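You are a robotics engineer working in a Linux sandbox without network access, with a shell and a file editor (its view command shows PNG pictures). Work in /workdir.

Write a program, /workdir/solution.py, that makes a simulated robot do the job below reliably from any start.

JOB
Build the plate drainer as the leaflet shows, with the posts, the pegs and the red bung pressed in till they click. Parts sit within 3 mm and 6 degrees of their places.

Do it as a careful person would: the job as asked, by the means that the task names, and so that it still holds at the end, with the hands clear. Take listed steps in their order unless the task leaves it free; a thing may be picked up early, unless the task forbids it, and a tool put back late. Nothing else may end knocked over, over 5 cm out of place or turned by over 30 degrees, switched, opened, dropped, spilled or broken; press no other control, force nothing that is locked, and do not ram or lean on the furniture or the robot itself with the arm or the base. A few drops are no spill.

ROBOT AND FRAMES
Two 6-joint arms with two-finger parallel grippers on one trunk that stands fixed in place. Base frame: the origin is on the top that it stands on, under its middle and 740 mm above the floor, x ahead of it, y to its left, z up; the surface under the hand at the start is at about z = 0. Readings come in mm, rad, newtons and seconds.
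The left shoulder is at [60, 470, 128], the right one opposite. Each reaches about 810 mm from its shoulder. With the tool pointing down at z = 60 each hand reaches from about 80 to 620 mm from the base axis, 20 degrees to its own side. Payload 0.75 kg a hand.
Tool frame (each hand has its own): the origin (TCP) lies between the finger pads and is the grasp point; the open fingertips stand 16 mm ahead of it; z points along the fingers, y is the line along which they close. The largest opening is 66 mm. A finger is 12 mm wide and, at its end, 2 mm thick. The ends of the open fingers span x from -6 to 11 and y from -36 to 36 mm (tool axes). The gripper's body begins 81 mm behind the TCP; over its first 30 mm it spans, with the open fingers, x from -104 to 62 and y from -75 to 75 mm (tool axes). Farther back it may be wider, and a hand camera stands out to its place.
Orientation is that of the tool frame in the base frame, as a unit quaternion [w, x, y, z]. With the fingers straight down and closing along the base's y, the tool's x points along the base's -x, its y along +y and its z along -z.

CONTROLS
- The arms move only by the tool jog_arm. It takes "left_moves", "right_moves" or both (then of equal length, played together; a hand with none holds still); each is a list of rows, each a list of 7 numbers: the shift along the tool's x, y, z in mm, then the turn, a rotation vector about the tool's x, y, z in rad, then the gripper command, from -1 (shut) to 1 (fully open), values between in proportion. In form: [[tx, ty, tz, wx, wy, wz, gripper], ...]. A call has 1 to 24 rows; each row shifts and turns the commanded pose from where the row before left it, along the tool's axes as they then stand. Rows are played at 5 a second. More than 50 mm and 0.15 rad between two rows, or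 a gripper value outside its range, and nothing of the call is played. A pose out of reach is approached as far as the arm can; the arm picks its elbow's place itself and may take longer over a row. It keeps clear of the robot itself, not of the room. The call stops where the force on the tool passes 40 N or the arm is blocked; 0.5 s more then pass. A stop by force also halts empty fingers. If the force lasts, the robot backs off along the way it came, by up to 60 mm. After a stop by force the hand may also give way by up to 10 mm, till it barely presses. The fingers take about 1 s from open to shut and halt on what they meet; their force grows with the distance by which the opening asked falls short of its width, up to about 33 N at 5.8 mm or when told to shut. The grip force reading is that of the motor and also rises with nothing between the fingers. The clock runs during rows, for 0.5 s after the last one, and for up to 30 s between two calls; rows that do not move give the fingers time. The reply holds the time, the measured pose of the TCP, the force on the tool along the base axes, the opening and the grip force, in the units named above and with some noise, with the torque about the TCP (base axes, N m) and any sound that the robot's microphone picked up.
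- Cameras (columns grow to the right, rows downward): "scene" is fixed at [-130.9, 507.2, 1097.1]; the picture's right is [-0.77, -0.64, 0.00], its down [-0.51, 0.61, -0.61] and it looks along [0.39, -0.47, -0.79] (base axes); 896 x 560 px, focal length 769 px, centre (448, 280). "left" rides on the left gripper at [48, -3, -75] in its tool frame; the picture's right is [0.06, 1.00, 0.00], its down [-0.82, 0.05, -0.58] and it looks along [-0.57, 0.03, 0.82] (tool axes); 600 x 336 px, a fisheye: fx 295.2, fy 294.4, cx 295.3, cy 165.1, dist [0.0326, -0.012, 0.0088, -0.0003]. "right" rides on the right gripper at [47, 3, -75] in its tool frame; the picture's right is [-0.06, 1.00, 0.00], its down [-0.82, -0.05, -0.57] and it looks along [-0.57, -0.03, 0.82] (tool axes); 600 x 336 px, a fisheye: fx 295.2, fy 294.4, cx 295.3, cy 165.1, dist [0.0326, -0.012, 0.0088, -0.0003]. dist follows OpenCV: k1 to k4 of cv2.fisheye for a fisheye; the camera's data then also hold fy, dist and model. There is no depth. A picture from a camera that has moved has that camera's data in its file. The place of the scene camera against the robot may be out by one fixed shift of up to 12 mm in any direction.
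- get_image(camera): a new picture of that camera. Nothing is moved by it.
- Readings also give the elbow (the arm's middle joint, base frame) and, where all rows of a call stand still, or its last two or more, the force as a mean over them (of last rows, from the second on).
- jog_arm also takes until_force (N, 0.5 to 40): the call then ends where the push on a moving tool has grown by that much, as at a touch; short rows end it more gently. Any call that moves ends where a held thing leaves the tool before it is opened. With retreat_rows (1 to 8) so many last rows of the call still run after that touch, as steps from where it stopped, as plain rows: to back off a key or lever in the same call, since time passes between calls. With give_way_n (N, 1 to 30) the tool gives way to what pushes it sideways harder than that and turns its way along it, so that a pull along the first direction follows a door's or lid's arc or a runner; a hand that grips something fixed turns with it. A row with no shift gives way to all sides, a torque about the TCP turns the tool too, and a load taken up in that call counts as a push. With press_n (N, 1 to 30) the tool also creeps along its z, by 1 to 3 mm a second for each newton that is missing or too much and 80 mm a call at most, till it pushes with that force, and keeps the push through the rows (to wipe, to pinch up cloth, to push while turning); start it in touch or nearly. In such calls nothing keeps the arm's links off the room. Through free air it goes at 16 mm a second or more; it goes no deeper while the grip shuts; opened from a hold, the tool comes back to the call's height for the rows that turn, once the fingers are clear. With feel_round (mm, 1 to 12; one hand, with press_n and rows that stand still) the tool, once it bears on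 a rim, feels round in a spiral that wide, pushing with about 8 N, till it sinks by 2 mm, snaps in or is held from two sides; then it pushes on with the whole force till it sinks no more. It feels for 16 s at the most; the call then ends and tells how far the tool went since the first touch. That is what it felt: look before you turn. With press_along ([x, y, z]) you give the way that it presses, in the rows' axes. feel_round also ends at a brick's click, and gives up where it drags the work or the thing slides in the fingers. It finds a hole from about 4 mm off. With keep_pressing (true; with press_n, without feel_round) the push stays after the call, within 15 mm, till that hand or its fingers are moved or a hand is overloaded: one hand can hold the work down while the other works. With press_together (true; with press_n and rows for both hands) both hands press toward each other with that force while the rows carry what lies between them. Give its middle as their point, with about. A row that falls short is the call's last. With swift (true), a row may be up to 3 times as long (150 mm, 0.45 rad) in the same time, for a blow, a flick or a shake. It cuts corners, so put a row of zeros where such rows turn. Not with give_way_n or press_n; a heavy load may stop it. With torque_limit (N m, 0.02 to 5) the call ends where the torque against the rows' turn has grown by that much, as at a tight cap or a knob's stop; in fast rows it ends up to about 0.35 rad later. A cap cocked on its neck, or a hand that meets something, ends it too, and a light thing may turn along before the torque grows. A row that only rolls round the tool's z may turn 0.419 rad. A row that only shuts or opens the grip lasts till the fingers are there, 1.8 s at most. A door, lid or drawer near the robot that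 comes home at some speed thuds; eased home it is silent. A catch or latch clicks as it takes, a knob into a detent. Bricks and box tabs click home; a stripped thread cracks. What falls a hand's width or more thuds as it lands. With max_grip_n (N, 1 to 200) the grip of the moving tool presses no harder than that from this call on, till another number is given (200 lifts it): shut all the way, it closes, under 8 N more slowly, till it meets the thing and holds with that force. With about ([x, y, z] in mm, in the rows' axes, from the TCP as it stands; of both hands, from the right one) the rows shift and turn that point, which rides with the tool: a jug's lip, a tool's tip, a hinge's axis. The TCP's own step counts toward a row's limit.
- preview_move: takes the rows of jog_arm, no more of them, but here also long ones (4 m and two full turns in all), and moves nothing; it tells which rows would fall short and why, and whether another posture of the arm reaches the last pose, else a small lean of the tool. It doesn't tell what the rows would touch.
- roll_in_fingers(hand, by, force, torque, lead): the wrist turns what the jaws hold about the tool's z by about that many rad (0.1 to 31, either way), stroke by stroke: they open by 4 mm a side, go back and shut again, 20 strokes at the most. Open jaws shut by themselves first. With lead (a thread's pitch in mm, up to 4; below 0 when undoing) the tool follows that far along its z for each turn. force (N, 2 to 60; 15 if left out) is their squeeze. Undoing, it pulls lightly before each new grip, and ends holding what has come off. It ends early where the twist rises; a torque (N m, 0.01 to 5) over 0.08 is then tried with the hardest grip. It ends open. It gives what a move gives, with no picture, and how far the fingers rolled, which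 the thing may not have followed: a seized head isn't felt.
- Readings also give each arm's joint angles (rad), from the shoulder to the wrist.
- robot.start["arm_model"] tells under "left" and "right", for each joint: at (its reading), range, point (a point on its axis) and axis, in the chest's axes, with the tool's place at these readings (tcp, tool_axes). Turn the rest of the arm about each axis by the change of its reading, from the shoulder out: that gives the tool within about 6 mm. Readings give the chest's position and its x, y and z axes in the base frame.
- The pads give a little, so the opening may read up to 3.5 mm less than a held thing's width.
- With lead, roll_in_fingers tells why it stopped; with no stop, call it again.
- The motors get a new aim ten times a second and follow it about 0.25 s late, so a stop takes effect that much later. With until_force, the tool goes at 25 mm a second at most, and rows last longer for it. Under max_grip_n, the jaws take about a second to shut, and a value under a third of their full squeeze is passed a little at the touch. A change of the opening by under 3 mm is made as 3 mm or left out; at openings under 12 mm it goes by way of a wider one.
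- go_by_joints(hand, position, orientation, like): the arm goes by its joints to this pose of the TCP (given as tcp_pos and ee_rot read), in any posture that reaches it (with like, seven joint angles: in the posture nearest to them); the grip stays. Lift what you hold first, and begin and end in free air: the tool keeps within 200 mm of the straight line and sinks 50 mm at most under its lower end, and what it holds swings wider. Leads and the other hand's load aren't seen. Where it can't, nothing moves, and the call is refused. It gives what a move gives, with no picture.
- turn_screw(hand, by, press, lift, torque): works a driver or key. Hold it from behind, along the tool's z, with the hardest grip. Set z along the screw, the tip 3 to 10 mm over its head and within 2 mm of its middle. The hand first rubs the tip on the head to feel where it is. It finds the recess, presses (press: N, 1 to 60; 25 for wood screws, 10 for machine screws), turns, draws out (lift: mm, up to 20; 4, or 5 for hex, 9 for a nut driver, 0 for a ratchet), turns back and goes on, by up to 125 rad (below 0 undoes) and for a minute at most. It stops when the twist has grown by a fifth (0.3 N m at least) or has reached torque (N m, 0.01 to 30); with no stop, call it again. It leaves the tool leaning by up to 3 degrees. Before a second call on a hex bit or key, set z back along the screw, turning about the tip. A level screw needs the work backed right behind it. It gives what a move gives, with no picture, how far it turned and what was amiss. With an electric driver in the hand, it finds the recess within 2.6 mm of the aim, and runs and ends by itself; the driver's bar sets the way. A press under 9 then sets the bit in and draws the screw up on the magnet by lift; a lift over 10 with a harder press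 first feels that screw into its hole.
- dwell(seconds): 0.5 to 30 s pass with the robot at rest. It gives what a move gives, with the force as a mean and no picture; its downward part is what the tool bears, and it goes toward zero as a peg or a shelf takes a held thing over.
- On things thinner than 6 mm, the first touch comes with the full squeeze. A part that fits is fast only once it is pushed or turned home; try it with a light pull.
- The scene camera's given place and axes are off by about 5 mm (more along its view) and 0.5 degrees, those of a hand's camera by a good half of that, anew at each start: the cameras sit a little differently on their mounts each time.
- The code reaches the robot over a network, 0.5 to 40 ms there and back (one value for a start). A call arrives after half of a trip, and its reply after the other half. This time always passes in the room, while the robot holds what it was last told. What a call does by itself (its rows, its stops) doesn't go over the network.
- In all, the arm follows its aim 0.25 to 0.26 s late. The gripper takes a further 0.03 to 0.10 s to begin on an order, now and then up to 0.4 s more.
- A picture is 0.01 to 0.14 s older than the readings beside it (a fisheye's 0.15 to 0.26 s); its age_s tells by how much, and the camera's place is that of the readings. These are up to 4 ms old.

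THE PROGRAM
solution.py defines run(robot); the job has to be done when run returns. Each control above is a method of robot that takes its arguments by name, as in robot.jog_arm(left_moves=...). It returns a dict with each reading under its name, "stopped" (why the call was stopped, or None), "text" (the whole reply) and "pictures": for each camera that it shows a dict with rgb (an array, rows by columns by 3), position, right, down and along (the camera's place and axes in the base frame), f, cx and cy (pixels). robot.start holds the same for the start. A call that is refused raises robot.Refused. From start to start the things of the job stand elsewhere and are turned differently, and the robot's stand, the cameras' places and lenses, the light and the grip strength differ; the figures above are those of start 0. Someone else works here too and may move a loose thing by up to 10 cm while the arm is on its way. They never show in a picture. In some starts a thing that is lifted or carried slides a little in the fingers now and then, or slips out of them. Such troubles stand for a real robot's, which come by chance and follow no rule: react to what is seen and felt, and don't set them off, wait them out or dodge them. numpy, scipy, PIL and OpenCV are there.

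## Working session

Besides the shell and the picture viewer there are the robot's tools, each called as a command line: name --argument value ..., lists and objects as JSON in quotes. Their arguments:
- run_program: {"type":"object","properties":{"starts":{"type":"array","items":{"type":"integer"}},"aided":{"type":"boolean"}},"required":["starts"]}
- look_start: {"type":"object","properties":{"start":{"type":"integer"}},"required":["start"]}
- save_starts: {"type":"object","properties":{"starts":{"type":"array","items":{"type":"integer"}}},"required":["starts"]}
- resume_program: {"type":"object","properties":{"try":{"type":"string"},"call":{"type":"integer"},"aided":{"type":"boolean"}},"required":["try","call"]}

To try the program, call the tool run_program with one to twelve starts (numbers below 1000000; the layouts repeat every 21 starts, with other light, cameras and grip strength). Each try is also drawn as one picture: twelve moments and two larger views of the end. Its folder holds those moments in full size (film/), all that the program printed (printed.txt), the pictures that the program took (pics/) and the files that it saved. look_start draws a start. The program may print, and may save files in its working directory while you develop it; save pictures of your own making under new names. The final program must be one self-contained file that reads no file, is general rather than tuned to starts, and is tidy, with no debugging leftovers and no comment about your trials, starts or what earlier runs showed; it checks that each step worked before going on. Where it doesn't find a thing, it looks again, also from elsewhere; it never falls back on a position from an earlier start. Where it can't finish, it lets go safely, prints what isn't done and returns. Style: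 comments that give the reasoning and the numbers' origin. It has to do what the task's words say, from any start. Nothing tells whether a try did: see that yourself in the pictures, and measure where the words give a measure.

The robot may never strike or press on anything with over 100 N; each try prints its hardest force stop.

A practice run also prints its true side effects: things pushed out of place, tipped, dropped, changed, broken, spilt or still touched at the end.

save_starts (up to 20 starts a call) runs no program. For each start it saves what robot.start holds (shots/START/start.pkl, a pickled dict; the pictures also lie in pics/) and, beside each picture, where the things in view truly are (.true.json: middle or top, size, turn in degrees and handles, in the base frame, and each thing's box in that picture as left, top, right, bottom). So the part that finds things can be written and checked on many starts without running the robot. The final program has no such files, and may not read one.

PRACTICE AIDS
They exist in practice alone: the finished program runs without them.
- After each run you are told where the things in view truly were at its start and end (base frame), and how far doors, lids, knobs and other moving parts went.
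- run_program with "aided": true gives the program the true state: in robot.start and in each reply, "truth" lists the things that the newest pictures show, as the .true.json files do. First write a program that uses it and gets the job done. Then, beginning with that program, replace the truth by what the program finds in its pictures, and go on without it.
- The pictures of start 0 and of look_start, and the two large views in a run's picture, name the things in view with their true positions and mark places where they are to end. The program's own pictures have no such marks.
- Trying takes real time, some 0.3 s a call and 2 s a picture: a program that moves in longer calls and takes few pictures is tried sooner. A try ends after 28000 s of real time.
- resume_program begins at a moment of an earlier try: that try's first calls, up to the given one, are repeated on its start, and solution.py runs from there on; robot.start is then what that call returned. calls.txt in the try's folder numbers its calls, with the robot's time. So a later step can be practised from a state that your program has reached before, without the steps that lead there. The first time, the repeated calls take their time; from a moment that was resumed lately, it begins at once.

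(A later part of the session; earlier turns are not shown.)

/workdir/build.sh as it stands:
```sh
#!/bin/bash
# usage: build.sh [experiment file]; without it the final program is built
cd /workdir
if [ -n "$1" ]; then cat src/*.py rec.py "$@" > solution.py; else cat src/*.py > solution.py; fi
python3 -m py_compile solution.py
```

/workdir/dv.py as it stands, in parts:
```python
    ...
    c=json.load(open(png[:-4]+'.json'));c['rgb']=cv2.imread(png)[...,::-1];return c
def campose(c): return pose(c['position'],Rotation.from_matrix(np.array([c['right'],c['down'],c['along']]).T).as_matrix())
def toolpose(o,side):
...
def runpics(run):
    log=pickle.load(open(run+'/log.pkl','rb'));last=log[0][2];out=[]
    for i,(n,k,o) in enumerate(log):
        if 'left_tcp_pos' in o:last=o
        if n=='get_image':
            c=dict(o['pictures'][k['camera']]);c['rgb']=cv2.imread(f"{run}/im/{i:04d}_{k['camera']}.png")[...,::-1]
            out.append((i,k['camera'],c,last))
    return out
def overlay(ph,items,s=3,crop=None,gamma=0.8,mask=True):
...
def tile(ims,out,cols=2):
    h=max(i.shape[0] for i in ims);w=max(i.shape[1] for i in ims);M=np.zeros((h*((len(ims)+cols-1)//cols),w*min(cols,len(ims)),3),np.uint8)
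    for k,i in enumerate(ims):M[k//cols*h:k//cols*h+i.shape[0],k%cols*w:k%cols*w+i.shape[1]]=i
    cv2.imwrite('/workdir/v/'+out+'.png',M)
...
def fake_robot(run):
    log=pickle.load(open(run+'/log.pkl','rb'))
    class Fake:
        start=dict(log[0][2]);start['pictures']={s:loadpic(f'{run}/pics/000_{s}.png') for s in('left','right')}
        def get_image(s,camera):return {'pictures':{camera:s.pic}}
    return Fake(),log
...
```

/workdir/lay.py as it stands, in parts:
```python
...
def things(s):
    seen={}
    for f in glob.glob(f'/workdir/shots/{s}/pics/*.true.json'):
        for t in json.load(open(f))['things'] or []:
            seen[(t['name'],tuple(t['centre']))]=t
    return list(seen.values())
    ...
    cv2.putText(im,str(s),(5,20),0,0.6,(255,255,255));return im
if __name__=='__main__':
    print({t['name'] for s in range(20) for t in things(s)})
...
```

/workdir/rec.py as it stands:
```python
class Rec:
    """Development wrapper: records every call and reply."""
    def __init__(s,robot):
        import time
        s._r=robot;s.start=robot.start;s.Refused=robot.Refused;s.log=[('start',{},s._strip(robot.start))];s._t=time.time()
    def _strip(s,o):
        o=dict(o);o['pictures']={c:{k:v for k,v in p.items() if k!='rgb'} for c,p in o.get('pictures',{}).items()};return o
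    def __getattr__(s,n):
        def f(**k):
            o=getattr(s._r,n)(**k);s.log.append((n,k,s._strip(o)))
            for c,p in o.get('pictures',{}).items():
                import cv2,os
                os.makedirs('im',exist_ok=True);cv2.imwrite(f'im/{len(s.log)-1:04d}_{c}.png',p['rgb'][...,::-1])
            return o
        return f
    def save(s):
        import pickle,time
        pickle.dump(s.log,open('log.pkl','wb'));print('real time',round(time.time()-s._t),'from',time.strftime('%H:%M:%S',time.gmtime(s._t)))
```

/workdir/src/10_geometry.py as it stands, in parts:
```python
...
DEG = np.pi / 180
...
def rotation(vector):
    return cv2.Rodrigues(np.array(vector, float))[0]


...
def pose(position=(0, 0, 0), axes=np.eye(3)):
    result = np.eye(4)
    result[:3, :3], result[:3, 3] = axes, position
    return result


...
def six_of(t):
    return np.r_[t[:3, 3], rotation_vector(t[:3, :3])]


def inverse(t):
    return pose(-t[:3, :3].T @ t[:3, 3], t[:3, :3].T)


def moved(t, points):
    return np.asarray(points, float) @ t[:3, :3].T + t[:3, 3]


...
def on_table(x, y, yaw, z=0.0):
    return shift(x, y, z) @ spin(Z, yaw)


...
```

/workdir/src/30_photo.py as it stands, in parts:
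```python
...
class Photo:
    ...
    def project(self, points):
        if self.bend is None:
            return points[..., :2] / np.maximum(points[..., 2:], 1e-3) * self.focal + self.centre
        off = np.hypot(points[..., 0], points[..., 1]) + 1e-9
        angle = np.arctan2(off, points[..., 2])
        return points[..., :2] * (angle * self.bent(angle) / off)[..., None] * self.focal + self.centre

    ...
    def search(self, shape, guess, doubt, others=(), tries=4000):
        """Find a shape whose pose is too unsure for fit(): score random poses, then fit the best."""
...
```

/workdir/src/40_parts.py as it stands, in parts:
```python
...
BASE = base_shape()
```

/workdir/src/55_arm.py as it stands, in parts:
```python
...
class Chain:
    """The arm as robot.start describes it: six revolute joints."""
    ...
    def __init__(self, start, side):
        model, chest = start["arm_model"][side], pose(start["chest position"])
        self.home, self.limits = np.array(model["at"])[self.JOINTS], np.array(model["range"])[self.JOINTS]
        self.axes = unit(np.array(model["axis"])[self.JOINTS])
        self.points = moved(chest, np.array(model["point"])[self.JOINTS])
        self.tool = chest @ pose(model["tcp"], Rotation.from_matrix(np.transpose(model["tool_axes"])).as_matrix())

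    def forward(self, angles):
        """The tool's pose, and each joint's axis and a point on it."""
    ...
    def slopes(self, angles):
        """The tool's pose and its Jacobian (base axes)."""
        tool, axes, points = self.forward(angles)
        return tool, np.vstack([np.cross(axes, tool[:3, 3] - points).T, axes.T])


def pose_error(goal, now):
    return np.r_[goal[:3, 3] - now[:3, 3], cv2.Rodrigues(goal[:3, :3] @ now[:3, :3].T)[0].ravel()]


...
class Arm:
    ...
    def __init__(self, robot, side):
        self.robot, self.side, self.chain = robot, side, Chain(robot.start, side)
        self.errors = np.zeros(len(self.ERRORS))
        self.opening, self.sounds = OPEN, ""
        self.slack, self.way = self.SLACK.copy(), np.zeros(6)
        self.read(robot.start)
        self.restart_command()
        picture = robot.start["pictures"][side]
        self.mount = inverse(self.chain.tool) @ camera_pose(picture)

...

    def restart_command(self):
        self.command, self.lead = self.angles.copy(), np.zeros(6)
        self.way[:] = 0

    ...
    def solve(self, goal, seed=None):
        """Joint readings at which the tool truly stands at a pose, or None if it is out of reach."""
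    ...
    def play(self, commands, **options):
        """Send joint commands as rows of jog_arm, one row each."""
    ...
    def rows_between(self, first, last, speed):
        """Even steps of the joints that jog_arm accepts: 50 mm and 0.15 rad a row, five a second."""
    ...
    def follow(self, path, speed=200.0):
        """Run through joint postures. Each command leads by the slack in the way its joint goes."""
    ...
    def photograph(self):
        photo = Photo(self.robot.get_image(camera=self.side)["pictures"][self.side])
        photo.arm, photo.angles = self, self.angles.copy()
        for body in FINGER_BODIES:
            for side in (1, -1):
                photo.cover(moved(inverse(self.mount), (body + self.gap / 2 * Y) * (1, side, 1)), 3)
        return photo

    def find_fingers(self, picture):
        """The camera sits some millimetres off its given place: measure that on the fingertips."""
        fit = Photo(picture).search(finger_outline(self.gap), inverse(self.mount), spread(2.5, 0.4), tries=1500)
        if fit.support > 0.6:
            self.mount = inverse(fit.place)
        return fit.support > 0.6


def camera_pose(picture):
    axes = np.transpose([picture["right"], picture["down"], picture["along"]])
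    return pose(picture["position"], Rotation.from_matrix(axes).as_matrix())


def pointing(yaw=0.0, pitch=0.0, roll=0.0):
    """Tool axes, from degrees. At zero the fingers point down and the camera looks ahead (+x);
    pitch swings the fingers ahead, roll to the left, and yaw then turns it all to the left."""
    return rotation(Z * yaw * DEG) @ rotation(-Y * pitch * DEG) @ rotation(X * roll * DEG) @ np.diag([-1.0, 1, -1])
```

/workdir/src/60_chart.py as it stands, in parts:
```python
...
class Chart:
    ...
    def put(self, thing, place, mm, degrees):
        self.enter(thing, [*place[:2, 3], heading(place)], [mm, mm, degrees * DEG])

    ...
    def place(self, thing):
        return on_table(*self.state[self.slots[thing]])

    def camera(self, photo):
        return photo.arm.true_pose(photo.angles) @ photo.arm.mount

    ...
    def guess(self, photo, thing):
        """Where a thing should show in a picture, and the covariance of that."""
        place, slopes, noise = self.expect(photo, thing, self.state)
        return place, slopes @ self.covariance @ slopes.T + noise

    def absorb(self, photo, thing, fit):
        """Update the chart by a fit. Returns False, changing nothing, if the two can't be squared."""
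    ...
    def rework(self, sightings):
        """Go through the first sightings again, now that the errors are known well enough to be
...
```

View /workdir/v/a.png

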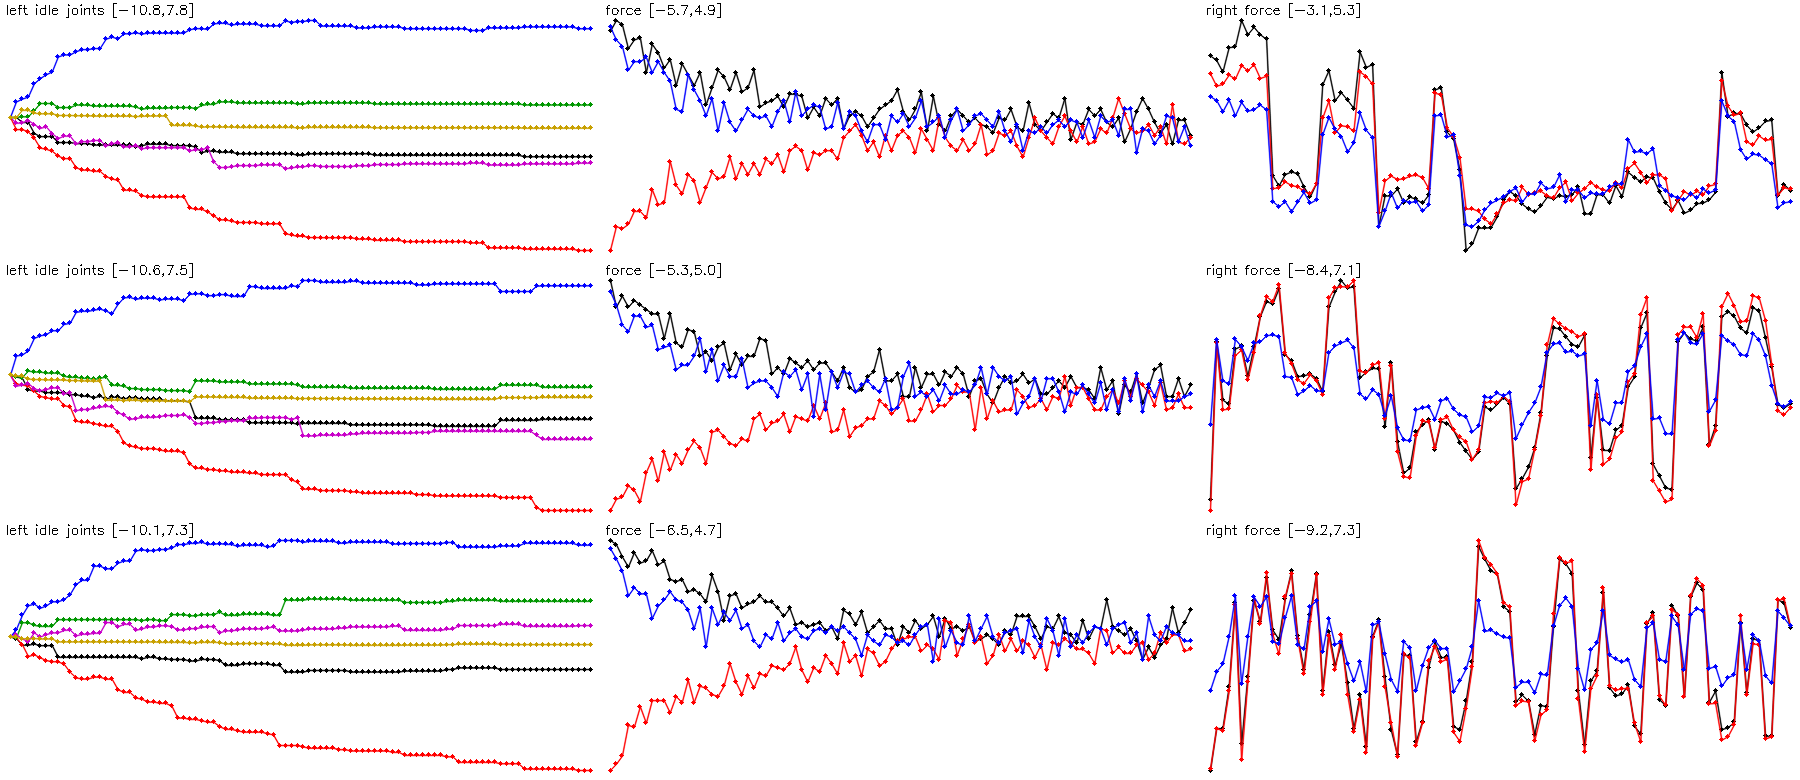

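```bash
cd /workdir && cat > e3.py <<'E'
import os
def run(robot):
    robot=Rec(robot)
    np.set_printoptions(suppress=True,linewidth=200,precision=1)
    try: go(robot)
    finally: robot.save()
TIP=np.array([0,0,80.])
def soft_step(A,goal):
    tool,J=A.chain.slopes(A.angles);e=pose_error(goal,A.tool);r=tool[:3,:3]@TIP
    M=np.eye(6);M[:3,3:]=np.cross(np.eye(3),r).T
    W=1/np.array([.3,.3,1,.012,.012,.01]);B=(M@J)*W[:,None]
    return np.linalg.solve(B.T@B+np.diag(1/np.array([.03,.012,.012,.003,.008,.01])**2),B.T@(W*(M@e)))
def go(robot):
    n=int(os.getcwd().split('start')[-1])
    L,R=Arm(robot,'left'),Arm(robot,'right')
    L.follow([L.solve(pose((250,280,260),pointing(-40)))])
    slack=np.array([[2.5,11.5,6,2.5,3,4.5],[2.8,11,6,0,0,0],[2.8,11,0,0,0,0],[2.8,11,5,0,0,2],[2.8,11,5,0,0,2],[2.8,9,3,0,0,0]][n])*1e-3
    lead=np.zeros(6);way=np.zeros(6);E=[]
    def step(goal,far=False):
        nonlocal lead
        if n==0:return R.follow([R.solve(goal,R.angles)])
        q=R.solve(goal,R.angles);q0=R.angles.copy()
        if n in(3,4) and not far:
            d=soft_step(R,goal);go_=abs(d)>np.array([.7,2,1.2,1.5,1,3])*1e-3
            flip=np.where(go_,np.sign(d)-way,0);way[go_]=np.sign(d)[go_]
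            c=R.command+d*go_*np.array([1,1,.8,.8,.7,.8])+flip*slack
            R.play(R.rows_between(R.command,c,200)+[c] if n==3 else list(np.linspace(R.command,c,4)[1:])+[c]);return
        d=q-q0;go_=abs(d)>np.array([.7,2,3,0,0,0])*1e-3;way[go_]=np.sign(d)[go_]
        c=q+lead+way*slack
        R.play(R.rows_between(R.command,c,200)+[c])
        lead=lead+(0.7 if far else 0.45)*(q-R.angles)
    for p,o in[((320,-90),(20,10)),((480,-300),(0,10)),((360,-250),(90,0)),((440,-130),(40,15)),((310,-330),(30,0)),((400,-180),(0,0)),((470,-90),(45,25)),((400,-290),(-20,10))]*2:
        G=lambda z:pose((*p,150+z),pointing(*o))
        step(pose((280,-300,260),pointing(20)),True);step(G(25),True);row=[]
        for z in(10,4,4,0,-3):
            step(G(z));e=rotation(-Z*R.angles[0])@(moved(R.tool,TIP)-moved(G(z),TIP));row.append(e)
        E.append(row)
    E=np.array(E);np.save('E.npy',E)
    np.set_printoptions(precision=2)
    print(n,'rms radial',np.sqrt((E[...,0]**2).mean(0)),'tang',np.sqrt((E[...,1]**2).mean(0)),'z',np.sqrt((E[...,2]**2).mean(0)),'max',abs(E[:,2:]).max((0,1)))
E
./build.sh e3.py
```

```text
(no output)
```

run_program --starts '[0,1,2,3,4,5]' --aided true

```text
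start 0: the program ran to its end; ended at 140 s after 113 calls; force stops 0; side effects: none; picture: runs/009_start0/film.png
truly, at the start (base frame, mm): drainer base middle [411.0, -190.0, 16.0], turned -86.0 degrees; plate hoop middle [358.0, 160.0, 52.0], turned -92.0 degrees; plate hoop middle [357.0, 130.0, 52.0], turned -92.0 degrees; plate hoop middle [356.0, 100.0, 52.0], turned -92.0 degrees; plate hoop middle [355.0, 70.0, 52.0], turned -92.0 degrees; plate hoop middle [354.0, 40.0, 52.0], turned -92.0 degrees; plate hoop middle [353.0, 10.0, 52.0], turned -92.0 degrees; spoon caddy middle [456.0, -456.0, 43.0], turned -56.0 degrees; caddy divider middle [359.0, 190.0, 81.0], turned -2.0 degrees; long rail middle [153.0, -71.0, 5.0], turned 76.0 degrees; short rail middle [383.0, 251.0, 5.0], turned -6.0 degrees; long rail middle [226.0, -340.0, 5.0], turned -90.0 degrees; short rail middle [476.0, 90.0, 5.0], turned -91.0 degrees; drain bung middle [625.0, 110.0, 13.0], turned -159.0 degrees; corner post middle [279.0, -411.0, 60.0], turned -65.0 degrees; corner post middle [298.0, -452.0, 60.0], turned -65.0 degrees
truly, at the end (base frame, mm): drainer base middle [411.0, -190.0, 16.0], turned -86.0 degrees; plate hoop middle [358.0, 160.0, 52.0], turned -92.0 degrees; plate hoop middle [357.0, 130.0, 52.0], turned -92.0 degrees; plate hoop middle [356.0, 100.0, 52.0], turned -92.0 degrees; plate hoop middle [355.0, 70.0, 52.0], turned -92.0 degrees; plate hoop middle [354.0, 40.0, 52.0], turned -92.0 degrees; plate hoop middle [353.0, 10.0, 52.0], turned -92.0 degrees; spoon caddy middle [456.0, -456.0, 43.0], turned -56.0 degrees; caddy divider middle [359.0, 190.0, 81.0], turned -2.0 degrees; long rail middle [153.0, -71.0, 5.0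], turned 76.0 degrees; short rail middle [383.0, 251.0, 5.0], turned -6.0 degrees; long rail middle [226.0, -340.0, 5.0], turned -90.0 degrees; short rail middle [476.0, 90.0, 5.0], turned -91.0 degrees; drain bung middle [625.0, 110.0, 13.0], turned -159.0 degrees; corner post middle [279.0, -411.0, 60.0], turned -65.0 degrees; corner post middle [298.0, -452.0, 60.0], turned -65.0 degrees
0 rms radial [1.04 0.56 0.64 0.61 0.59] tang [0.65 0.59 0.85 0.79 0.61] z [1.59 1.03 1.11 1.23 0.98] max [1.42 1.86 2.96]
real time 178 from 12:51:12

start 1: the program ran to its end; ended at 137 s after 113 calls; force stops 0; side effects: none; picture: runs/009_start1/film.png
truly, at the start (base frame, mm): drainer base middle [404.0, -223.0, 16.0], turned -90.0 degrees; plate hoop middle [401.0, 131.0, 52.0], turned -110.0 degrees; plate hoop middle [391.0, 103.0, 52.0], turned -110.0 degrees; plate hoop middle [381.0, 75.0, 52.0], turned -110.0 degrees; plate hoop middle [370.0, 47.0, 52.0], turned -110.0 degrees; plate hoop middle [360.0, 19.0, 52.0], turned -110.0 degrees; plate hoop middle [350.0, -10.0, 52.0], turned -110.0 degrees; spoon caddy middle [451.0, -516.0, 43.0], turned -106.0 degrees; caddy divider middle [411.0, 160.0, 81.0], turned -20.0 degrees; long rail middle [135.0, -191.0, 5.0], turned 56.0 degrees; short rail middle [248.0, 49.0, 5.0], turned -95.0 degrees; long rail middle [316.0, -603.0, 5.0], turned -9.0 degrees; short rail middle [500.0, 77.0, 5.0], turned -88.0 degrees; drain bung middle [575.0, 170.0, 13.0], turned -70.0 degrees; corner post middle [206.0, -451.0, 60.0], turned -57.0 degrees; corner post middle [230.0, -489.0, 60.0], turned -57.0 degrees
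truly, at the end (base frame, mm): drainer base middle [404.0, -223.0, 16.0], turned -90.0 degrees; plate hoop middle [401.0, 131.0, 52.0], turned -110.0 degrees; plate hoop middle [391.0, 103.0, 52.0], turned -110.0 degrees; plate hoop middle [381.0, 75.0, 52.0], turned -110.0 degrees; plate hoop middle [370.0, 47.0, 52.0], turned -110.0 degrees; plate hoop middle [360.0, 19.0, 52.0], turned -110.0 degrees; plate hoop middle [350.0, -10.0, 52.0], turned -110.0 degrees; spoon caddy middle [451.0, -516.0, 43.0], turned -106.0 degrees; caddy divider middle [411.0, 160.0, 81.0], turned -20.0 degrees; long rail middle [135.0, -191.0, 5.0], turned 56.0 degrees; short rail middle [248.0, 49.0, 5.0], turned -95.0 degrees; long rail middle [316.0, -603.0, 5.0], turned -9.0 degrees; short rail middle [500.0, 77.0, 5.0], turned -88.0 degrees; drain bung middle [575.0, 170.0, 13.0], turned -70.0 degrees; corner post middle [206.0, -451.0, 60.0], turned -57.0 degrees; corner post middle [230.0, -489.0, 60.0], turned -57.0 degrees
1 rms radial [0.83 0.92 0.63 0.45 0.73] tang [1.17 1.13 0.75 0.71 0.42] z [1.46 0.84 1.52 1.06 1.11] max [1.75 1.92 3.21]
real time 165 from 12:51:43

start 2: the program ran to its end; ended at 138 s after 113 calls; force stops 0; side effects: none; picture: runs/009_start2/film.png
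truly, at the start (base frame, mm): drainer base middle [410.0, -184.0, 16.0], turned -90.0 degrees; plate hoop middle [342.0, 186.0, 52.0], turned -84.0 degrees; plate hoop middle [345.0, 156.0, 52.0], turned -84.0 degrees; plate hoop middle [348.0, 126.0, 52.0], turned -84.0 degrees; plate hoop middle [351.0, 96.0, 52.0], turned -84.0 degrees; plate hoop middle [354.0, 66.0, 52.0], turned -84.0 degrees; plate hoop middle [357.0, 36.0, 52.0], turned -84.0 degrees; spoon caddy middle [457.0, -514.0, 43.0], turned 180.0 degrees; caddy divider middle [339.0, 216.0, 81.0], turned 6.0 degrees; long rail middle [228.0, 126.0, 5.0], turned 98.0 degrees; short rail middle [440.0, 156.0, 5.0], turned -89.0 degrees; long rail middle [208.0, -228.0, 5.0], turned 79.0 degrees; short rail middle [495.0, 173.0, 5.0], turned -85.0 degrees; drain bung middle [117.0, -61.0, 13.0], turned -78.0 degrees; corner post middle [260.0, -424.0, 60.0], turned -95.0 degrees; corner post middle [256.0, -469.0, 60.0], turned -95.0 degrees
truly, at the end (base frame, mm): drainer base middle [410.0, -184.0, 16.0], turned -90.0 degrees; plate hoop middle [342.0, 186.0, 52.0], turned -84.0 degrees; plate hoop middle [345.0, 156.0, 52.0], turned -84.0 degrees; plate hoop middle [348.0, 126.0, 52.0], turned -84.0 degrees; plate hoop middle [351.0, 96.0, 52.0], turned -84.0 degrees; plate hoop middle [354.0, 66.0, 52.0], turned -84.0 degrees; plate hoop middle [357.0, 36.0, 52.0], turned -84.0 degrees; spoon caddy middle [457.0, -514.0, 43.0], turned 180.0 degrees; caddy divider middle [339.0, 216.0, 81.0], turned 6.0 degrees; long rail middle [228.0, 126.0, 5.0], turned 98.0 degrees; short rail middle [440.0, 156.0, 5.0], turned -89.0 degrees; long rail middle [208.0, -228.0, 5.0], turned 79.0 degrees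; short rail middle [495.0, 173.0, 5.0], turned -85.0 degrees; drain bung middle [117.0, -61.0, 13.0], turned -78.0 degrees; corner post middle [260.0, -424.0, 60.0], turned -95.0 degrees; corner post middle [256.0, -469.0, 60.0], turned -95.0 degrees
2 rms radial [2.38 1.76 1.   0.73 0.82] tang [1.33 1.19 0.87 0.51 0.84] z [2.22 1.42 1.32 1.13 1.67] max [2.17 2.69 4.11]
real time 167 from 12:51:39

start 3: the program ran to its end; ended at 137 s after 113 calls; force stops 0; side effects: none; picture: runs/009_start3/film.png
truly, at the start (base frame, mm): drainer base middle [397.0, -180.0, 16.0], turned -81.0 degrees; plate hoop middle [344.0, 192.0, 52.0], turned -97.0 degrees; plate hoop middle [340.0, 162.0, 52.0], turned -97.0 degrees; plate hoop middle [337.0, 133.0, 52.0], turned -97.0 degrees; plate hoop middle [333.0, 103.0, 52.0], turned -97.0 degrees; plate hoop middle [329.0, 73.0, 52.0], turned -97.0 degrees; plate hoop middle [326.0, 43.0, 52.0], turned -97.0 degrees; spoon caddy middle [468.0, -448.0, 43.0], turned -99.0 degrees; caddy divider middle [348.0, 222.0, 81.0], turned -7.0 degrees; long rail middle [230.0, -6.0, 5.0], turned -95.0 degrees; short rail middle [127.0, 226.0, 5.0], turned -143.0 degrees; long rail middle [107.0, -179.0, 5.0], turned 73.0 degrees; short rail middle [588.0, 134.0, 5.0], turned -175.0 degrees; drain bung middle [166.0, 5.0, 13.0], turned -39.0 degrees; corner post middle [334.0, -396.0, 60.0], turned -110.0 degrees; corner post middle [319.0, -439.0, 60.0], turned -110.0 degrees
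truly, at the end (base frame, mm): drainer base middle [397.0, -180.0, 16.0], turned -81.0 degrees; plate hoop middle [344.0, 192.0, 52.0], turned -97.0 degrees; plate hoop middle [340.0, 162.0, 52.0], turned -97.0 degrees; plate hoop middle [337.0, 133.0, 52.0], turned -97.0 degrees; plate hoop middle [333.0, 103.0, 52.0], turned -97.0 degrees; plate hoop middle [329.0, 73.0, 52.0], turned -97.0 degrees; plate hoop middle [326.0, 43.0, 52.0], turned -97.0 degrees; spoon caddy middle [468.0, -448.0, 43.0], turned -99.0 degrees; caddy divider middle [348.0, 222.0, 81.0], turned -7.0 degrees; long rail middle [230.0, -6.0, 5.0], turned -95.0 degrees; short rail middle [127.0, 226.0, 5.0], turned -143.0 degrees; long rail middle [107.0, -179.0, 5.0], turned 73.0 degrees; short rail middle [588.0, 134.0, 5.0], turned -175.0 degrees; drain bung middle [166.0, 5.0, 13.0], turned -39.0 degrees; corner post middle [334.0, -396.0, 60.0], turned -110.0 degrees; corner post middle [319.0, -439.0, 60.0], turned -110.0 degrees
3 rms radial [1.04 0.95 0.87 0.76 0.57] tang [1.37 0.78 1.05 0.78 0.88] z [2.46 1.27 1.74 1.16 1.87] max [2.13 2.21 4.83]
real time 178 from 12:51:11

start 4: the program ran to its end; ended at 171 s after 113 calls; force stops 0; side effects: none; picture: runs/009_start4/film.png
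truly, at the start (base frame, mm): drainer base middle [409.0, -158.0, 16.0], turned -93.0 degrees; plate hoop middle [289.0, 186.0, 52.0], turned -82.0 degrees; plate hoop middle [293.0, 156.0, 52.0], turned -82.0 degrees; plate hoop middle [297.0, 126.0, 52.0], turned -82.0 degrees; plate hoop middle [301.0, 97.0, 52.0], turned -82.0 degrees; plate hoop middle [305.0, 67.0, 52.0], turned -82.0 degrees; plate hoop middle [309.0, 37.0, 52.0], turned -82.0 degrees; spoon caddy middle [429.0, -413.0, 43.0], turned -14.0 degrees; caddy divider middle [285.0, 216.0, 81.0], turned 8.0 degrees; long rail middle [161.0, -245.0, 5.0], turned -103.0 degrees; short rail middle [446.0, 134.0, 5.0], turned -91.0 degrees; long rail middle [366.0, -535.0, 5.0], turned -2.0 degrees; short rail middle [631.0, 123.0, 5.0], turned 28.0 degrees; drain bung middle [162.0, 39.0, 13.0], turned 54.0 degrees; corner post middle [281.0, -358.0, 60.0], turned -91.0 degrees; corner post middle [280.0, -403.0, 60.0], turned -91.0 degrees
truly, at the end (base frame, mm): drainer base middle [409.0, -158.0, 16.0], turned -93.0 degrees; plate hoop middle [289.0, 186.0, 52.0], turned -82.0 degrees; plate hoop middle [293.0, 156.0, 52.0], turned -82.0 degrees; plate hoop middle [297.0, 126.0, 52.0], turned -82.0 degrees; plate hoop middle [301.0, 97.0, 52.0], turned -82.0 degrees; plate hoop middle [305.0, 67.0, 52.0], turned -82.0 degrees; plate hoop middle [309.0, 37.0, 52.0], turned -82.0 degrees; spoon caddy middle [429.0, -413.0, 43.0], turned -14.0 degrees; caddy divider middle [285.0, 216.0, 81.0], turned 8.0 degrees; long rail middle [161.0, -245.0, 5.0], turned -103.0 degrees; short rail middle [446.0, 134.0, 5.0], turned -91.0 degrees; long rail middle [366.0, -535.0, 5.0], turned -2.0 degrees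; short rail middle [631.0, 123.0, 5.0], turned 28.0 degrees; drain bung middle [162.0, 39.0, 13.0], turned 54.0 degrees; corner post middle [281.0, -358.0, 60.0], turned -91.0 degrees; corner post middle [280.0, -403.0, 60.0], turned -91.0 degrees
4 rms radial [1.08 0.94 0.93 0.91 0.68] tang [1.22 0.93 0.62 0.49 0.43] z [2.27 1.56 0.97 1.68 1.3 ] max [2.04 1.34 3.02]
real time 216 from 12:51:11

start 5: the program ran to its end; ended at 135 s after 113 calls; force stops 0; side effects: none; picture: runs/009_start5/film.png
truly, at the start (base frame, mm): drainer base middle [372.0, -153.0, 16.0], turned -94.0 degrees; plate hoop middle [331.0, 218.0, 52.0], turned -93.0 degrees; plate hoop middle [330.0, 188.0, 52.0], turned -93.0 degrees; plate hoop middle [329.0, 158.0, 52.0], turned -93.0 degrees; plate hoop middle [327.0, 128.0, 52.0], turned -93.0 degrees; plate hoop middle [326.0, 98.0, 52.0], turned -93.0 degrees; plate hoop middle [324.0, 68.0, 52.0], turned -93.0 degrees; spoon caddy middle [424.0, -416.0, 43.0], turned -160.0 degrees; caddy divider middle [333.0, 248.0, 81.0], turned -3.0 degrees; long rail middle [226.0, -10.0, 5.0], turned -90.0 degrees; short rail middle [441.0, 225.0, 5.0], turned 86.0 degrees; long rail middle [72.0, -224.0, 5.0], turned -143.0 degrees; short rail middle [525.0, 147.0, 5.0], turned -83.0 degrees; drain bung middle [103.0, -38.0, 13.0], turned -173.0 degrees; corner post middle [264.0, -413.0, 60.0], turned -118.0 degrees; corner post middle [243.0, -453.0, 60.0], turned -118.0 degrees
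truly, at the end (base frame, mm): drainer base middle [372.0, -153.0, 16.0], turned -94.0 degrees; plate hoop middle [331.0, 218.0, 52.0], turned -93.0 degrees; plate hoop middle [330.0, 188.0, 52.0], turned -93.0 degrees; plate hoop middle [329.0, 158.0, 52.0], turned -93.0 degrees; plate hoop middle [327.0, 128.0, 52.0], turned -93.0 degrees; plate hoop middle [326.0, 98.0, 52.0], turned -93.0 degrees; plate hoop middle [324.0, 68.0, 52.0], turned -93.0 degrees; spoon caddy middle [424.0, -416.0, 43.0], turned -160.0 degrees; caddy divider middle [333.0, 248.0, 81.0], turned -3.0 degrees; long rail middle [226.0, -10.0, 5.0], turned -90.0 degrees; short rail middle [441.0, 225.0, 5.0], turned 86.0 degrees; long rail middle [72.0, -224.0, 5.0], turned -143.0 degrees; short rail middle [525.0, 147.0, 5.0], turned -83.0 degrees; drain bung middle [103.0, -38.0, 13.0], turned -173.0 degrees; corner post middle [264.0, -413.0, 60.0], turned -118.0 degrees; corner post middle [243.0, -453.0, 60.0], turned -118.0 degrees
5 rms radial [1.38 1.   0.72 0.74 0.97] tang [1.49 0.78 0.64 0.54 0.62] z [1.62 1.14 1.13 1.23 1.09] max [2.7  1.42 2.83]
real time 172 from 12:51:14
```

```bash
cd /workdir && python3 - <<'E'
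s=open('src/55_arm.py').read()
old=s[s.index("        picture = robot.start[\"pictures\"][side]\n"):s.index("    def restart_command")]
new='''        self.given_mount = self.mount = inverse(self.chain.tool) @ camera_pose(robot.start["pictures"][side])

    def refined(self, angles, measured, rounding):
        """Joint angles that square rounded ones with the tool's measured pose."""
        tool, slopes = self.chain.slopes(angles)
        weighed = slopes.T / np.array([0.12] * 3 + [1e-3] * 3) ** 2
        return angles + np.linalg.solve(weighed @ slopes + np.eye(6) / rounding ** 2, weighed @ pose_error(measured, tool))

    def read(self, reply):
        w, x, y, z = reply[self.side + "_ee_rot"]
        measured = pose(reply[self.side + "_tcp_pos"], Rotation.from_quat([x, y, z, w]).as_matrix())
        self.angles = self.refined(np.array(reply[self.side + "_joint angles"])[Chain.JOINTS], measured, 6e-4)
        self.gap, self.force = reply[self.side + "_finger_gap"], np.array(reply[self.side + "_contact_force"])

'''
s=s.replace(old,new)
s=s.replace('''        photo = Photo(self.robot.get_image(camera=self.side)["pictures"][self.side])
        photo.arm, photo.angles = self, self.angles.copy()
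''','''        picture = self.robot.get_image(camera=self.side)["pictures"][self.side]
        # A resting arm creeps toward its command, so the picture's own pose is the newest reading.
        self.angles = self.refined(self.angles, camera_pose(picture) @ inverse(self.given_mount), 3e-3)
        photo = Photo(picture)
        photo.arm, photo.angles = self, self.angles.copy()
''')
open('src/55_arm.py','w').write(s)
E
cat >> dv.py <<'E'
def replay(run,verbose=False):
    rob,log=fake_robot(run);A={s:Arm(rob,s) for s in('left','right')}
    for a in A.values():a.find_fingers(rob.start['pictures'][a.side])
    ch=Chart(list(A.values()));ch.put('base',on_table(395,-200,-90*DEG),30,6);S=[];P={}
    for i,cam,c,o in runpics(run):
        if cam=='scene':continue
        a=A[cam];a.read(o);q=a.angles.copy();rob.pic=c;ph=a.photograph();P[i]=ph;ph.number=i
        g,d=ch.guess(ph,'base');f=ph.search(BASE,g,d);e=six_of(inverse(g)@f.place)
        ok=ch.absorb(ph,'base',f) if f.support>0.55 and f.count>150 else None
        if verbose:print(i,cam,'sup %.2f'%f.support,f.count,e[:3],e[3:]/DEG,ok,(ph.angles-q)*1e3)
        if ok:S.append((ph,'base',f))
        if len(S) in(5,10) and ok:ch.rework(S)
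    ch.rework(S)
    for ph in P.values():ph.cam=ch.camera(ph);ph.maps={}
    return rob,A,ch,P
E
cat > t4.py <<'E'
from dv import *
for n in(0,1,14):
    rob,A,ch,P=replay(f'runs/007_start{n}',n==0)
    print(ch.state[-3:],[a.errors[6:12]/DEG for a in A.values()],[a.errors[:3] for a in A.values()])
    ims=[]
    for i,ph in P.items():
        im=cv2.resize(ph.rgb.astype(np.uint8)[...,::-1],None,fx=.5,fy=.5,interpolation=cv2.INTER_AREA).copy();cv2.putText(im,str(i),(3,160),0,.6,(0,255,255),2);ims.append(im)
    tile(ims,f'm{n}',6)
print(rob.pic['position'],rob.pic['right'],rob.pic.keys())
import pickle
for n in range(20):
    s=pickle.load(open(f'shots/{n}/start.pkl','rb'));print(s['arm_model']['right']['point'][1],s['arm_model']['left']['point'][1],s['chest position'],end=';')
E
python3 t4.py | cut -c1-200
```

```text
3 right sup 0.83 907 [-21.67 -12.83   0.41] [-5.    3.43  3.76] True [-0.29 -1.29  1.37  0.33  0.07  0.51]
5 right sup 0.78 663 [ 0.22  0.34 -0.73] [-0.27  0.08 -0.02] True [ 0.44 -0.81  0.33  0.34  0.84  1.14]
7 right sup 0.75 799 [-0.62  0.52  1.66] [-0.07  0.12  0.09] True [ 0.11 -0.66 -1.16 -1.36  0.92  0.19]
9 right sup 0.79 761 [ 0.45 -0.29  0.37] [-0.08 -0.1  -0.02] True [-0.25 -1.54  2.49  0.98 -0.92  0.72]
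11 right sup 0.75 840 [ 0.29  0.1  -0.1 ] [-0.09  0.09 -0.05] True [-0.47 -2.12  3.07 -0.06  2.    0.78]
14 left sup 0.66 902 [ 6.82 -5.3  18.59] [ 1.8  -2.62  1.47] True [-0.33 -0.41  0.35  0.54 -1.33 -0.05]
16 left sup 0.72 922 [-0.3  -2.09 -1.39] [-0.29  0.19  0.01] True [-0.38 -0.81  0.32 -0.09  0.23 -0.3 ]
18 left sup 0.68 973 [-0.83  2.12  0.32] [ 0.35 -0.01  0.15] True [ 0.27 -1.36  0.71  0.99 -0.26 -0.52]
20 left sup 0.72 783 [-0.48 -1.22 -1.48] [-0.01 -0.01 -0.05] True [-0.01  0.31 -0.47 -0.67 -1.5   0.12]
22 left sup 0.65 822 [ 0.29 -0.59  0.02] [ 0.02  0.   -0.09] True [-0.5   0.5  -0.72  0.99 -1.23  0.09]
24 left sup 0.78 538 [-0.48  0.17 -1.16] [ 0.08  0.2  -0.08] True [-0.04  0.6  -1.19 -0.76  0.11 -0.2 ]
26 left sup 0.53 967 [-0.26  0.05  0.16] [-0.01 -0.    0.  ] None [ 0.06 -0.9  -0.01  1.08  0.36 -0.72]
28 left sup 0.58 700 [ 0.47 -1.59 -1.16] [-0.21  0.03 -0.06] True [ 0.91 -0.21 -0.21 -0.39  1.14  1.11]
30 left sup 0.69 326 [ 0.51 -0.57  1.37] [-0.09 -0.18 -0.03] True [-0.05 -0.03 -0.43  2.58 -0.4   0.07]
32 left sup 0.43 487 [-0.15  1.13  0.26] [ 0.07 -0.    0.07] None [-0.1  -1.02  0.58 -0.69 -0.28  0.17]
34 left sup 0.24 967 [-0.58 -0.03 -1.68] [ 0.04  0.17 -0.01] None [-0.84 -0.77 -0.07  0.11  1.18  0.34]
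36 left sup 0.52 504 [-0.19  0.84 -0.17] [0.06 0.04 0.05] None [ 0.05 -0.74  1.12 -0.87 -0.77  0.44]
38 left sup 0.65 230 [-0.01 -0.13  0.11] [-0.04 -0.01 -0.01] True [-0.67  0.61 -0.12  2.65  0.92 -0.78]
40 left sup 0.66 883 [-0.78  0.52 -1.71] [0.07 0.2  0.04] True [-0.44  0.01  0.49 -0.58 -0.85 -0.5 ]
42 left sup 0.00 0 [0. 0. 0.] [0. 0. 0.] None [ 0.03 -0.69  0.42 -0.54 -0.7  -0.33]
44 left sup 0.00 0 [0. 0. 0.] [0. 0. 0.] None [ 0.25 -0.59  0.26 -0.76 -0.31 -0.04]
46 left sup 0.40 71 [-0.05  0.48  0.03] [0.02 0.   0.03] None [ 0.88 -0.04 -0.32 -0.71 -0.32 -0.58]
48 left sup 0.10 513 [0.5  0.46 1.81] [-0.03 -0.18  0.03] None [ 0.31  0.91 -1.69  1.39  0.24 -0.15]
50 left sup 0.72 357 [-0.09  0.41 -0.51] [ 0.07  0.06 -0.01] True [-0.13 -0.37  0.2   0.1  -0.1  -0.48]
52 left sup 0.68 215 [0.23 0.14 0.12] [ 0.   -0.02  0.01] True [-0.19  0.23 -0.26  0.79 -0.59 -0.8 ]
55 right sup 0.76 281 [ 0.93  0.39 -0.8 ] [ 0.04 -0.1  -0.01] True [-0.39 -0.3  -0.42 -0.31  0.07  0.74]
57 right sup 0.76 401 [-0.3  -0.63  0.17] [-0.08  0.14  0.09] True [ 0.54 -0.1   0.3   0.69  0.12  0.05]
59 right sup 0.00 0 [0. 0. 0.] [0. 0. 0.] None [-0.94 -0.11 -0.88 -0.82  0.31 -0.88]
61 right sup 0.75 752 [ 0.4  -0.25 -0.26] [-0.05 -0.01 -0.02] True [-0.65 -1.45  1.5  -0.07  1.96  0.  ]
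63 right sup 0.71 314 [ 0.17 -0.46 -0.29] [-0.04 -0.03  0.02] True [-0.63  0.61 -1.15  0.15  0.74  0.05]
65 right sup 0.77 556 [-0.45 -0.41  0.68] [0.02 0.08 0.03] True [ 0.05 -0.42 -0.34  0.26 -0.33  1.64]
69 right sup 0.78 63 [-0.12  0.09  0.11] [0.02 0.01 0.01] None [-1.23 -1.19  0.79 -2.11  1.   -1.04]
71 right sup 0.56 568 [-0.39 -1.27 -1.74] [-0.12 -0.12  0.11] True [-1.11  0.72 -0.25  0.17  1.56 -0.09]
73 right sup 0.76 739 [ 0.29  0.43 -0.75] [ 0.03 -0.08 -0.03] True [-0.94 -1.37  0.41 -2.22  2.02 -0.77]
76 right sup 0.66 740 [-0.4  -0.16 -0.53] [-0.04  0.04 -0.  ] True [ 0.6  -0.18  0.74 -0.09 -0.4   0.64]
78 right sup 0.00 0 [0. 0. 0.] [0. 0. 0.] None [-0.04 -1.08  2.42  1.29 -0.58  0.1 ]
80 right sup 0.42 7 [-0.05  0.75  0.92] [ 0.08 -0.06  0.04] None [ 0.18 -0.81  0.22 -0.17  0.14  0.58]
82 right sup 0.75 463 [ 0.27 -0.23  0.09] [ 0.01 -0.02  0.01] True [ 0.37 -1.78  0.72  0.04  0.78  1.28]
84 right sup 0.73 216 [-0.07  0.21 -0.23] [-0.    0.01 -0.04] True [-0.04 -2.    1.79  1.22  0.98  0.  ]
86 right sup 0.66 725 [-0.26  0.35  0.61] [0.09 0.01 0.04] True [-1.04 -1.39 -0.11 -0.07  1.04 -0.41]
88 right sup 0.83 179 [0.01 0.79 0.44] [ 0.11 -0.02  0.03] True [-0.85  0.26  0.19  0.08 -0.47  0.51]
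90 right sup 0.80 264 [-0.69  0.48  0.62] [ 0.05  0.11 -0.03] True [-0.08 -0.19 -1.28  0.18  0.73  1.66]
[ 409.03 -187.68   -1.48] [array([-1.19,  0.05, -0.09,  0.86,  3.55, -1.28]), array([ 2.47, -0.21,  0.51, -5.48, -1.85,  0.13])] [array([ 0.41, -2.03, -1.  ]), array([-0.8 ,  1.68, -0.78])]
[ 409.06 -221.08   -1.56] [array([-0.39, -0.74, -0.36,  0.9 , -0.08, -4.9 ]), array([-0.08, -0.48, -0.16,  1.33, -2.29, -3.52])] [array([ 0.26,  1.1 , -0.25]), array([-0.65, -0.52, -0.  ])]
[ 412.26 -181.17   -1.62] [array([ 2.03,  0.39, -1.23, -5.37,  2.42, -0.92]), array([ 0.31, -0.43,  0.26, -1.94,  1.28, -1.75])] [array([ 0.24, -1.98, -3.38]), array([-0.72,  1.45,  0.84])]
[ 330.9 -363.2  260.7] [-0.57  0.81  0.1 ] dict_keys(['position', 'right', 'down', 'along', 'f', 'cx', 'cy', 'fy', 'dist', 'model', 'age_s', 'rgb'])
[60.0, -470.0, 0.0] [60.0, 470.0, 0.0] [0.0, -0.1, 128.0];[60.0, -470.0, 0.0] [60.0, 470.0, 0.0] [-0.1, -0.2, 128.1];[60.0, -470.0, 0.0] [60.0, 470.0, 0.0] [-0.2, 0.1, 128.0];[60.0, -470.0, 0.0] [60.0
```

View /workdir/v/m0.png

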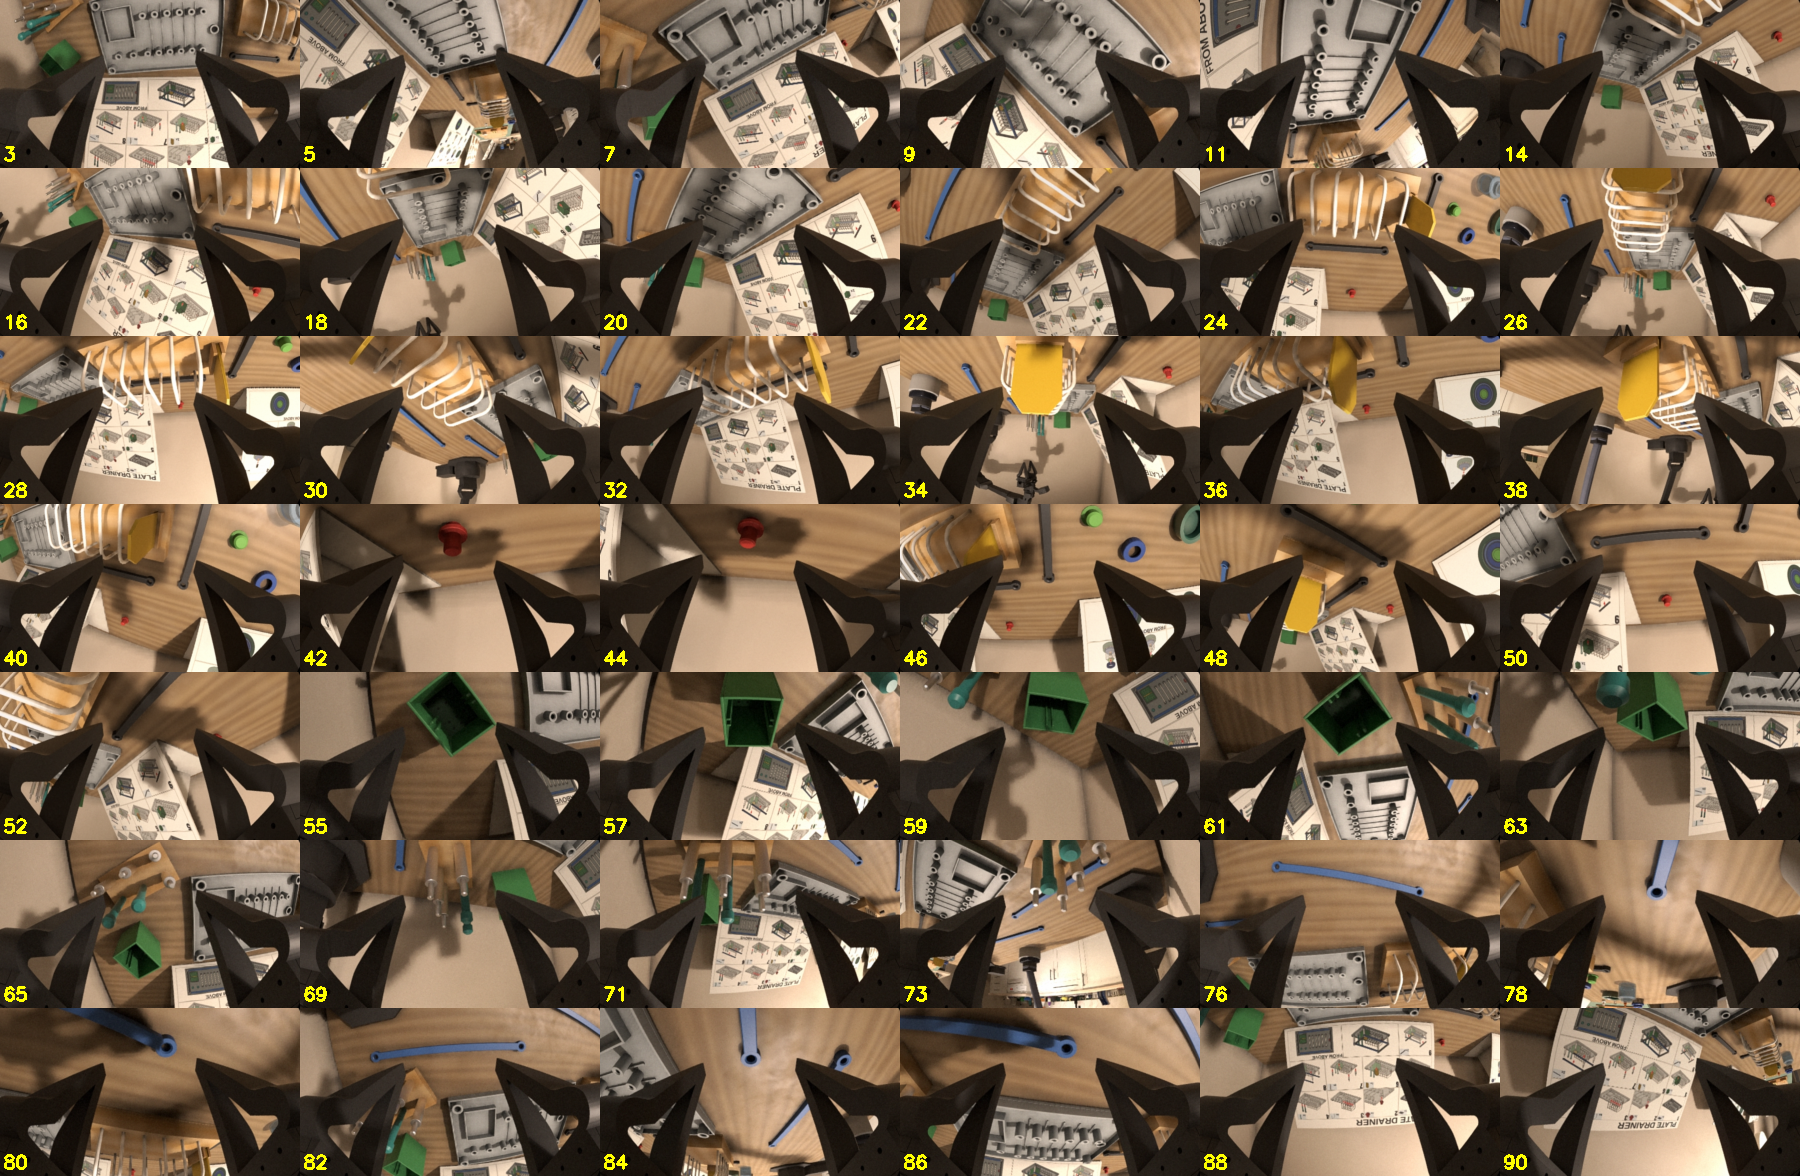

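```bash
cd /workdir && sed -n 1,12p runs/007_start0/calls.txt | cut -c1-150; cat > t4.py <<'E'
from dv import *
np.set_printoptions(precision=5)
for run in ('runs/007_start0','runs/007_start1','runs/007_start14'):
  for share in(0,.5,1):
    rob,log=fake_robot(run);A={s:Arm(rob,s) for s in('left','right')}
    for a in A.values():a.find_fingers(rob.start['pictures'][a.side])
    ch=Chart(list(A.values()));ch.put('base',on_table(395,-200,-90*DEG),30,6);S=[];E=[];D=[]
    for i,cam,c,o in runpics(run):
        a=A[cam];a.read(o);q=a.angles.copy();rob.pic=c;ph=a.photograph();D.append(pose_error(a.chain.forward(ph.angles)[0],a.chain.forward(q)[0]));ph.angles=q+share*(ph.angles-q)
        g,d=ch.guess(ph,'base');f=ph.search(BASE,g,d)
        if f.support>0.6 and f.count>400 and ch.absorb(ph,'base',f):S.append((ph,'base',f))
    ch.rework(S)
    for ph,_,f in S:
        g,d=ch.guess(ph,'base');E.append(six_of(inverse(g)@f.place))
    E=np.array(E);print(share,len(S),np.sqrt((E**2).mean(0)),np.array(D).std(0))
print(c['position'],c['right'],c['age_s'])
E
python3 t4.py | cut -c1-200
```

```text
1 2.5 s jog_arm
2 3.7 s jog_arm
3 3.7 s get_image
4 7.7 s jog_arm
5 7.7 s get_image
6 11.5 s jog_arm
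7 11.6 s get_image
8 14.6 s jog_arm
9 14.6 s get_image
10 17.7 s jog_arm
11 17.7 s get_image
12 21.0 s jog_arm
0 19 [0.27525 0.30595 0.25631 0.00085 0.00091 0.00077] [0.29095 0.24677 0.18616 0.00086 0.00093 0.00056]
0.5 19 [0.26984 0.26945 0.28711 0.00083 0.00091 0.00068] [0.29095 0.24677 0.18616 0.00086 0.00093 0.00056]
1 19 [0.27794 0.27196 0.32631 0.00088 0.00093 0.00063] [0.29095 0.24677 0.18616 0.00086 0.00093 0.00056]
0 14 [0.25229 0.41925 0.18949 0.00109 0.00075 0.0008 ] [0.41398 0.54842 0.2481  0.00077 0.00071 0.00069]
0.5 14 [0.26914 0.37839 0.18482 0.00095 0.00071 0.00077] [0.41398 0.54842 0.2481  0.00077 0.00071 0.00069]
1 14 [0.28873 0.34294 0.1953  0.0008  0.00069 0.00075] [0.41398 0.54842 0.2481  0.00077 0.00071 0.00069]
0 17 [0.29755 0.33386 0.37049 0.0017  0.00123 0.00139] [0.42314 0.33308 0.16924 0.00073 0.00075 0.0004 ]
0.5 17 [0.31248 0.2842  0.37132 0.00166 0.00122 0.0013 ] [0.42314 0.33308 0.16924 0.00073 0.00075 0.0004 ]
1 17 [0.33617 0.2513  0.38649 0.00165 0.00124 0.00122] [0.42314 0.33308 0.16924 0.00073 0.00075 0.0004 ]
[ 330.9 -363.2  260.7] [-0.5717  0.8145  0.0981] 0.203
```

```bash
cd /workdir && cat > prep.py <<'E'
from dv import *
import lay
def load(n,run=None):
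    rob,A,ch,P=replay(run or f'runs/007_start{n}')
    T={}
    for t in lay.things(n):T.setdefault(t['name'],[]).append(on_table(*t['centre'][:2],t['yaw']*DEG))
    G=ch.place('base')@inverse(T['drainer base'][0])
    for ph in P.values():ph.arm=ph.arm.side
    return P,{k:[G@t for t in v] for k,v in T.items()}
if __name__=='__main__':
    D={}
    for n in(0,1,14):
        P,T=load(n);D[n]=({i:dict(p.__dict__,rgb=p.rgb.astype(np.float16)) for i,p in P.items()},T)
    pickle.dump(D,open('views.pkl','wb'))
E
python3 prep.py; cat >> dv.py <<'E'
def views():
    D=pickle.load(open('/workdir/views.pkl','rb'));out={}
    for n,(P,T) in D.items():
        Q={}
        for i,d in P.items():
            p=Photo.__new__(Photo);p.__dict__=dict(d,rgb=d['rgb'].astype(np.float32));Q[i]=p
        out[n]=(Q,T)
    return out
def crop_at(ph,point,half=(110,80),s=4,items=(),gamma=.7):
    c=ph.project(moved(inverse(ph.cam),point));x=int(np.clip(c[0]-half[0],0,600-2*half[0]));y=int(np.clip(c[1]-half[1],0,336-2*half[1]))
    im=overlay(ph,list(items),s,(x,y,x+2*half[0],y+2*half[1]),gamma,False).copy();cv2.putText(im,f'{ph.number} @{x},{y}',(3,16),0,.55,(0,255,255),1);return im
E
cat > t5.py <<'E'
from dv import *
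V=views();P,T=V[0]
d=T['caddy divider'][0][:3,3]
tile([crop_at(P[i],d+(0,0,60),(110,80)) for i in(34,38,48,40)]+[crop_at(P[i],d+(0,-90,60),(110,80)) for i in(30,26)],'a',2)
E
python3 t5.py
```

```text
(no output)
```

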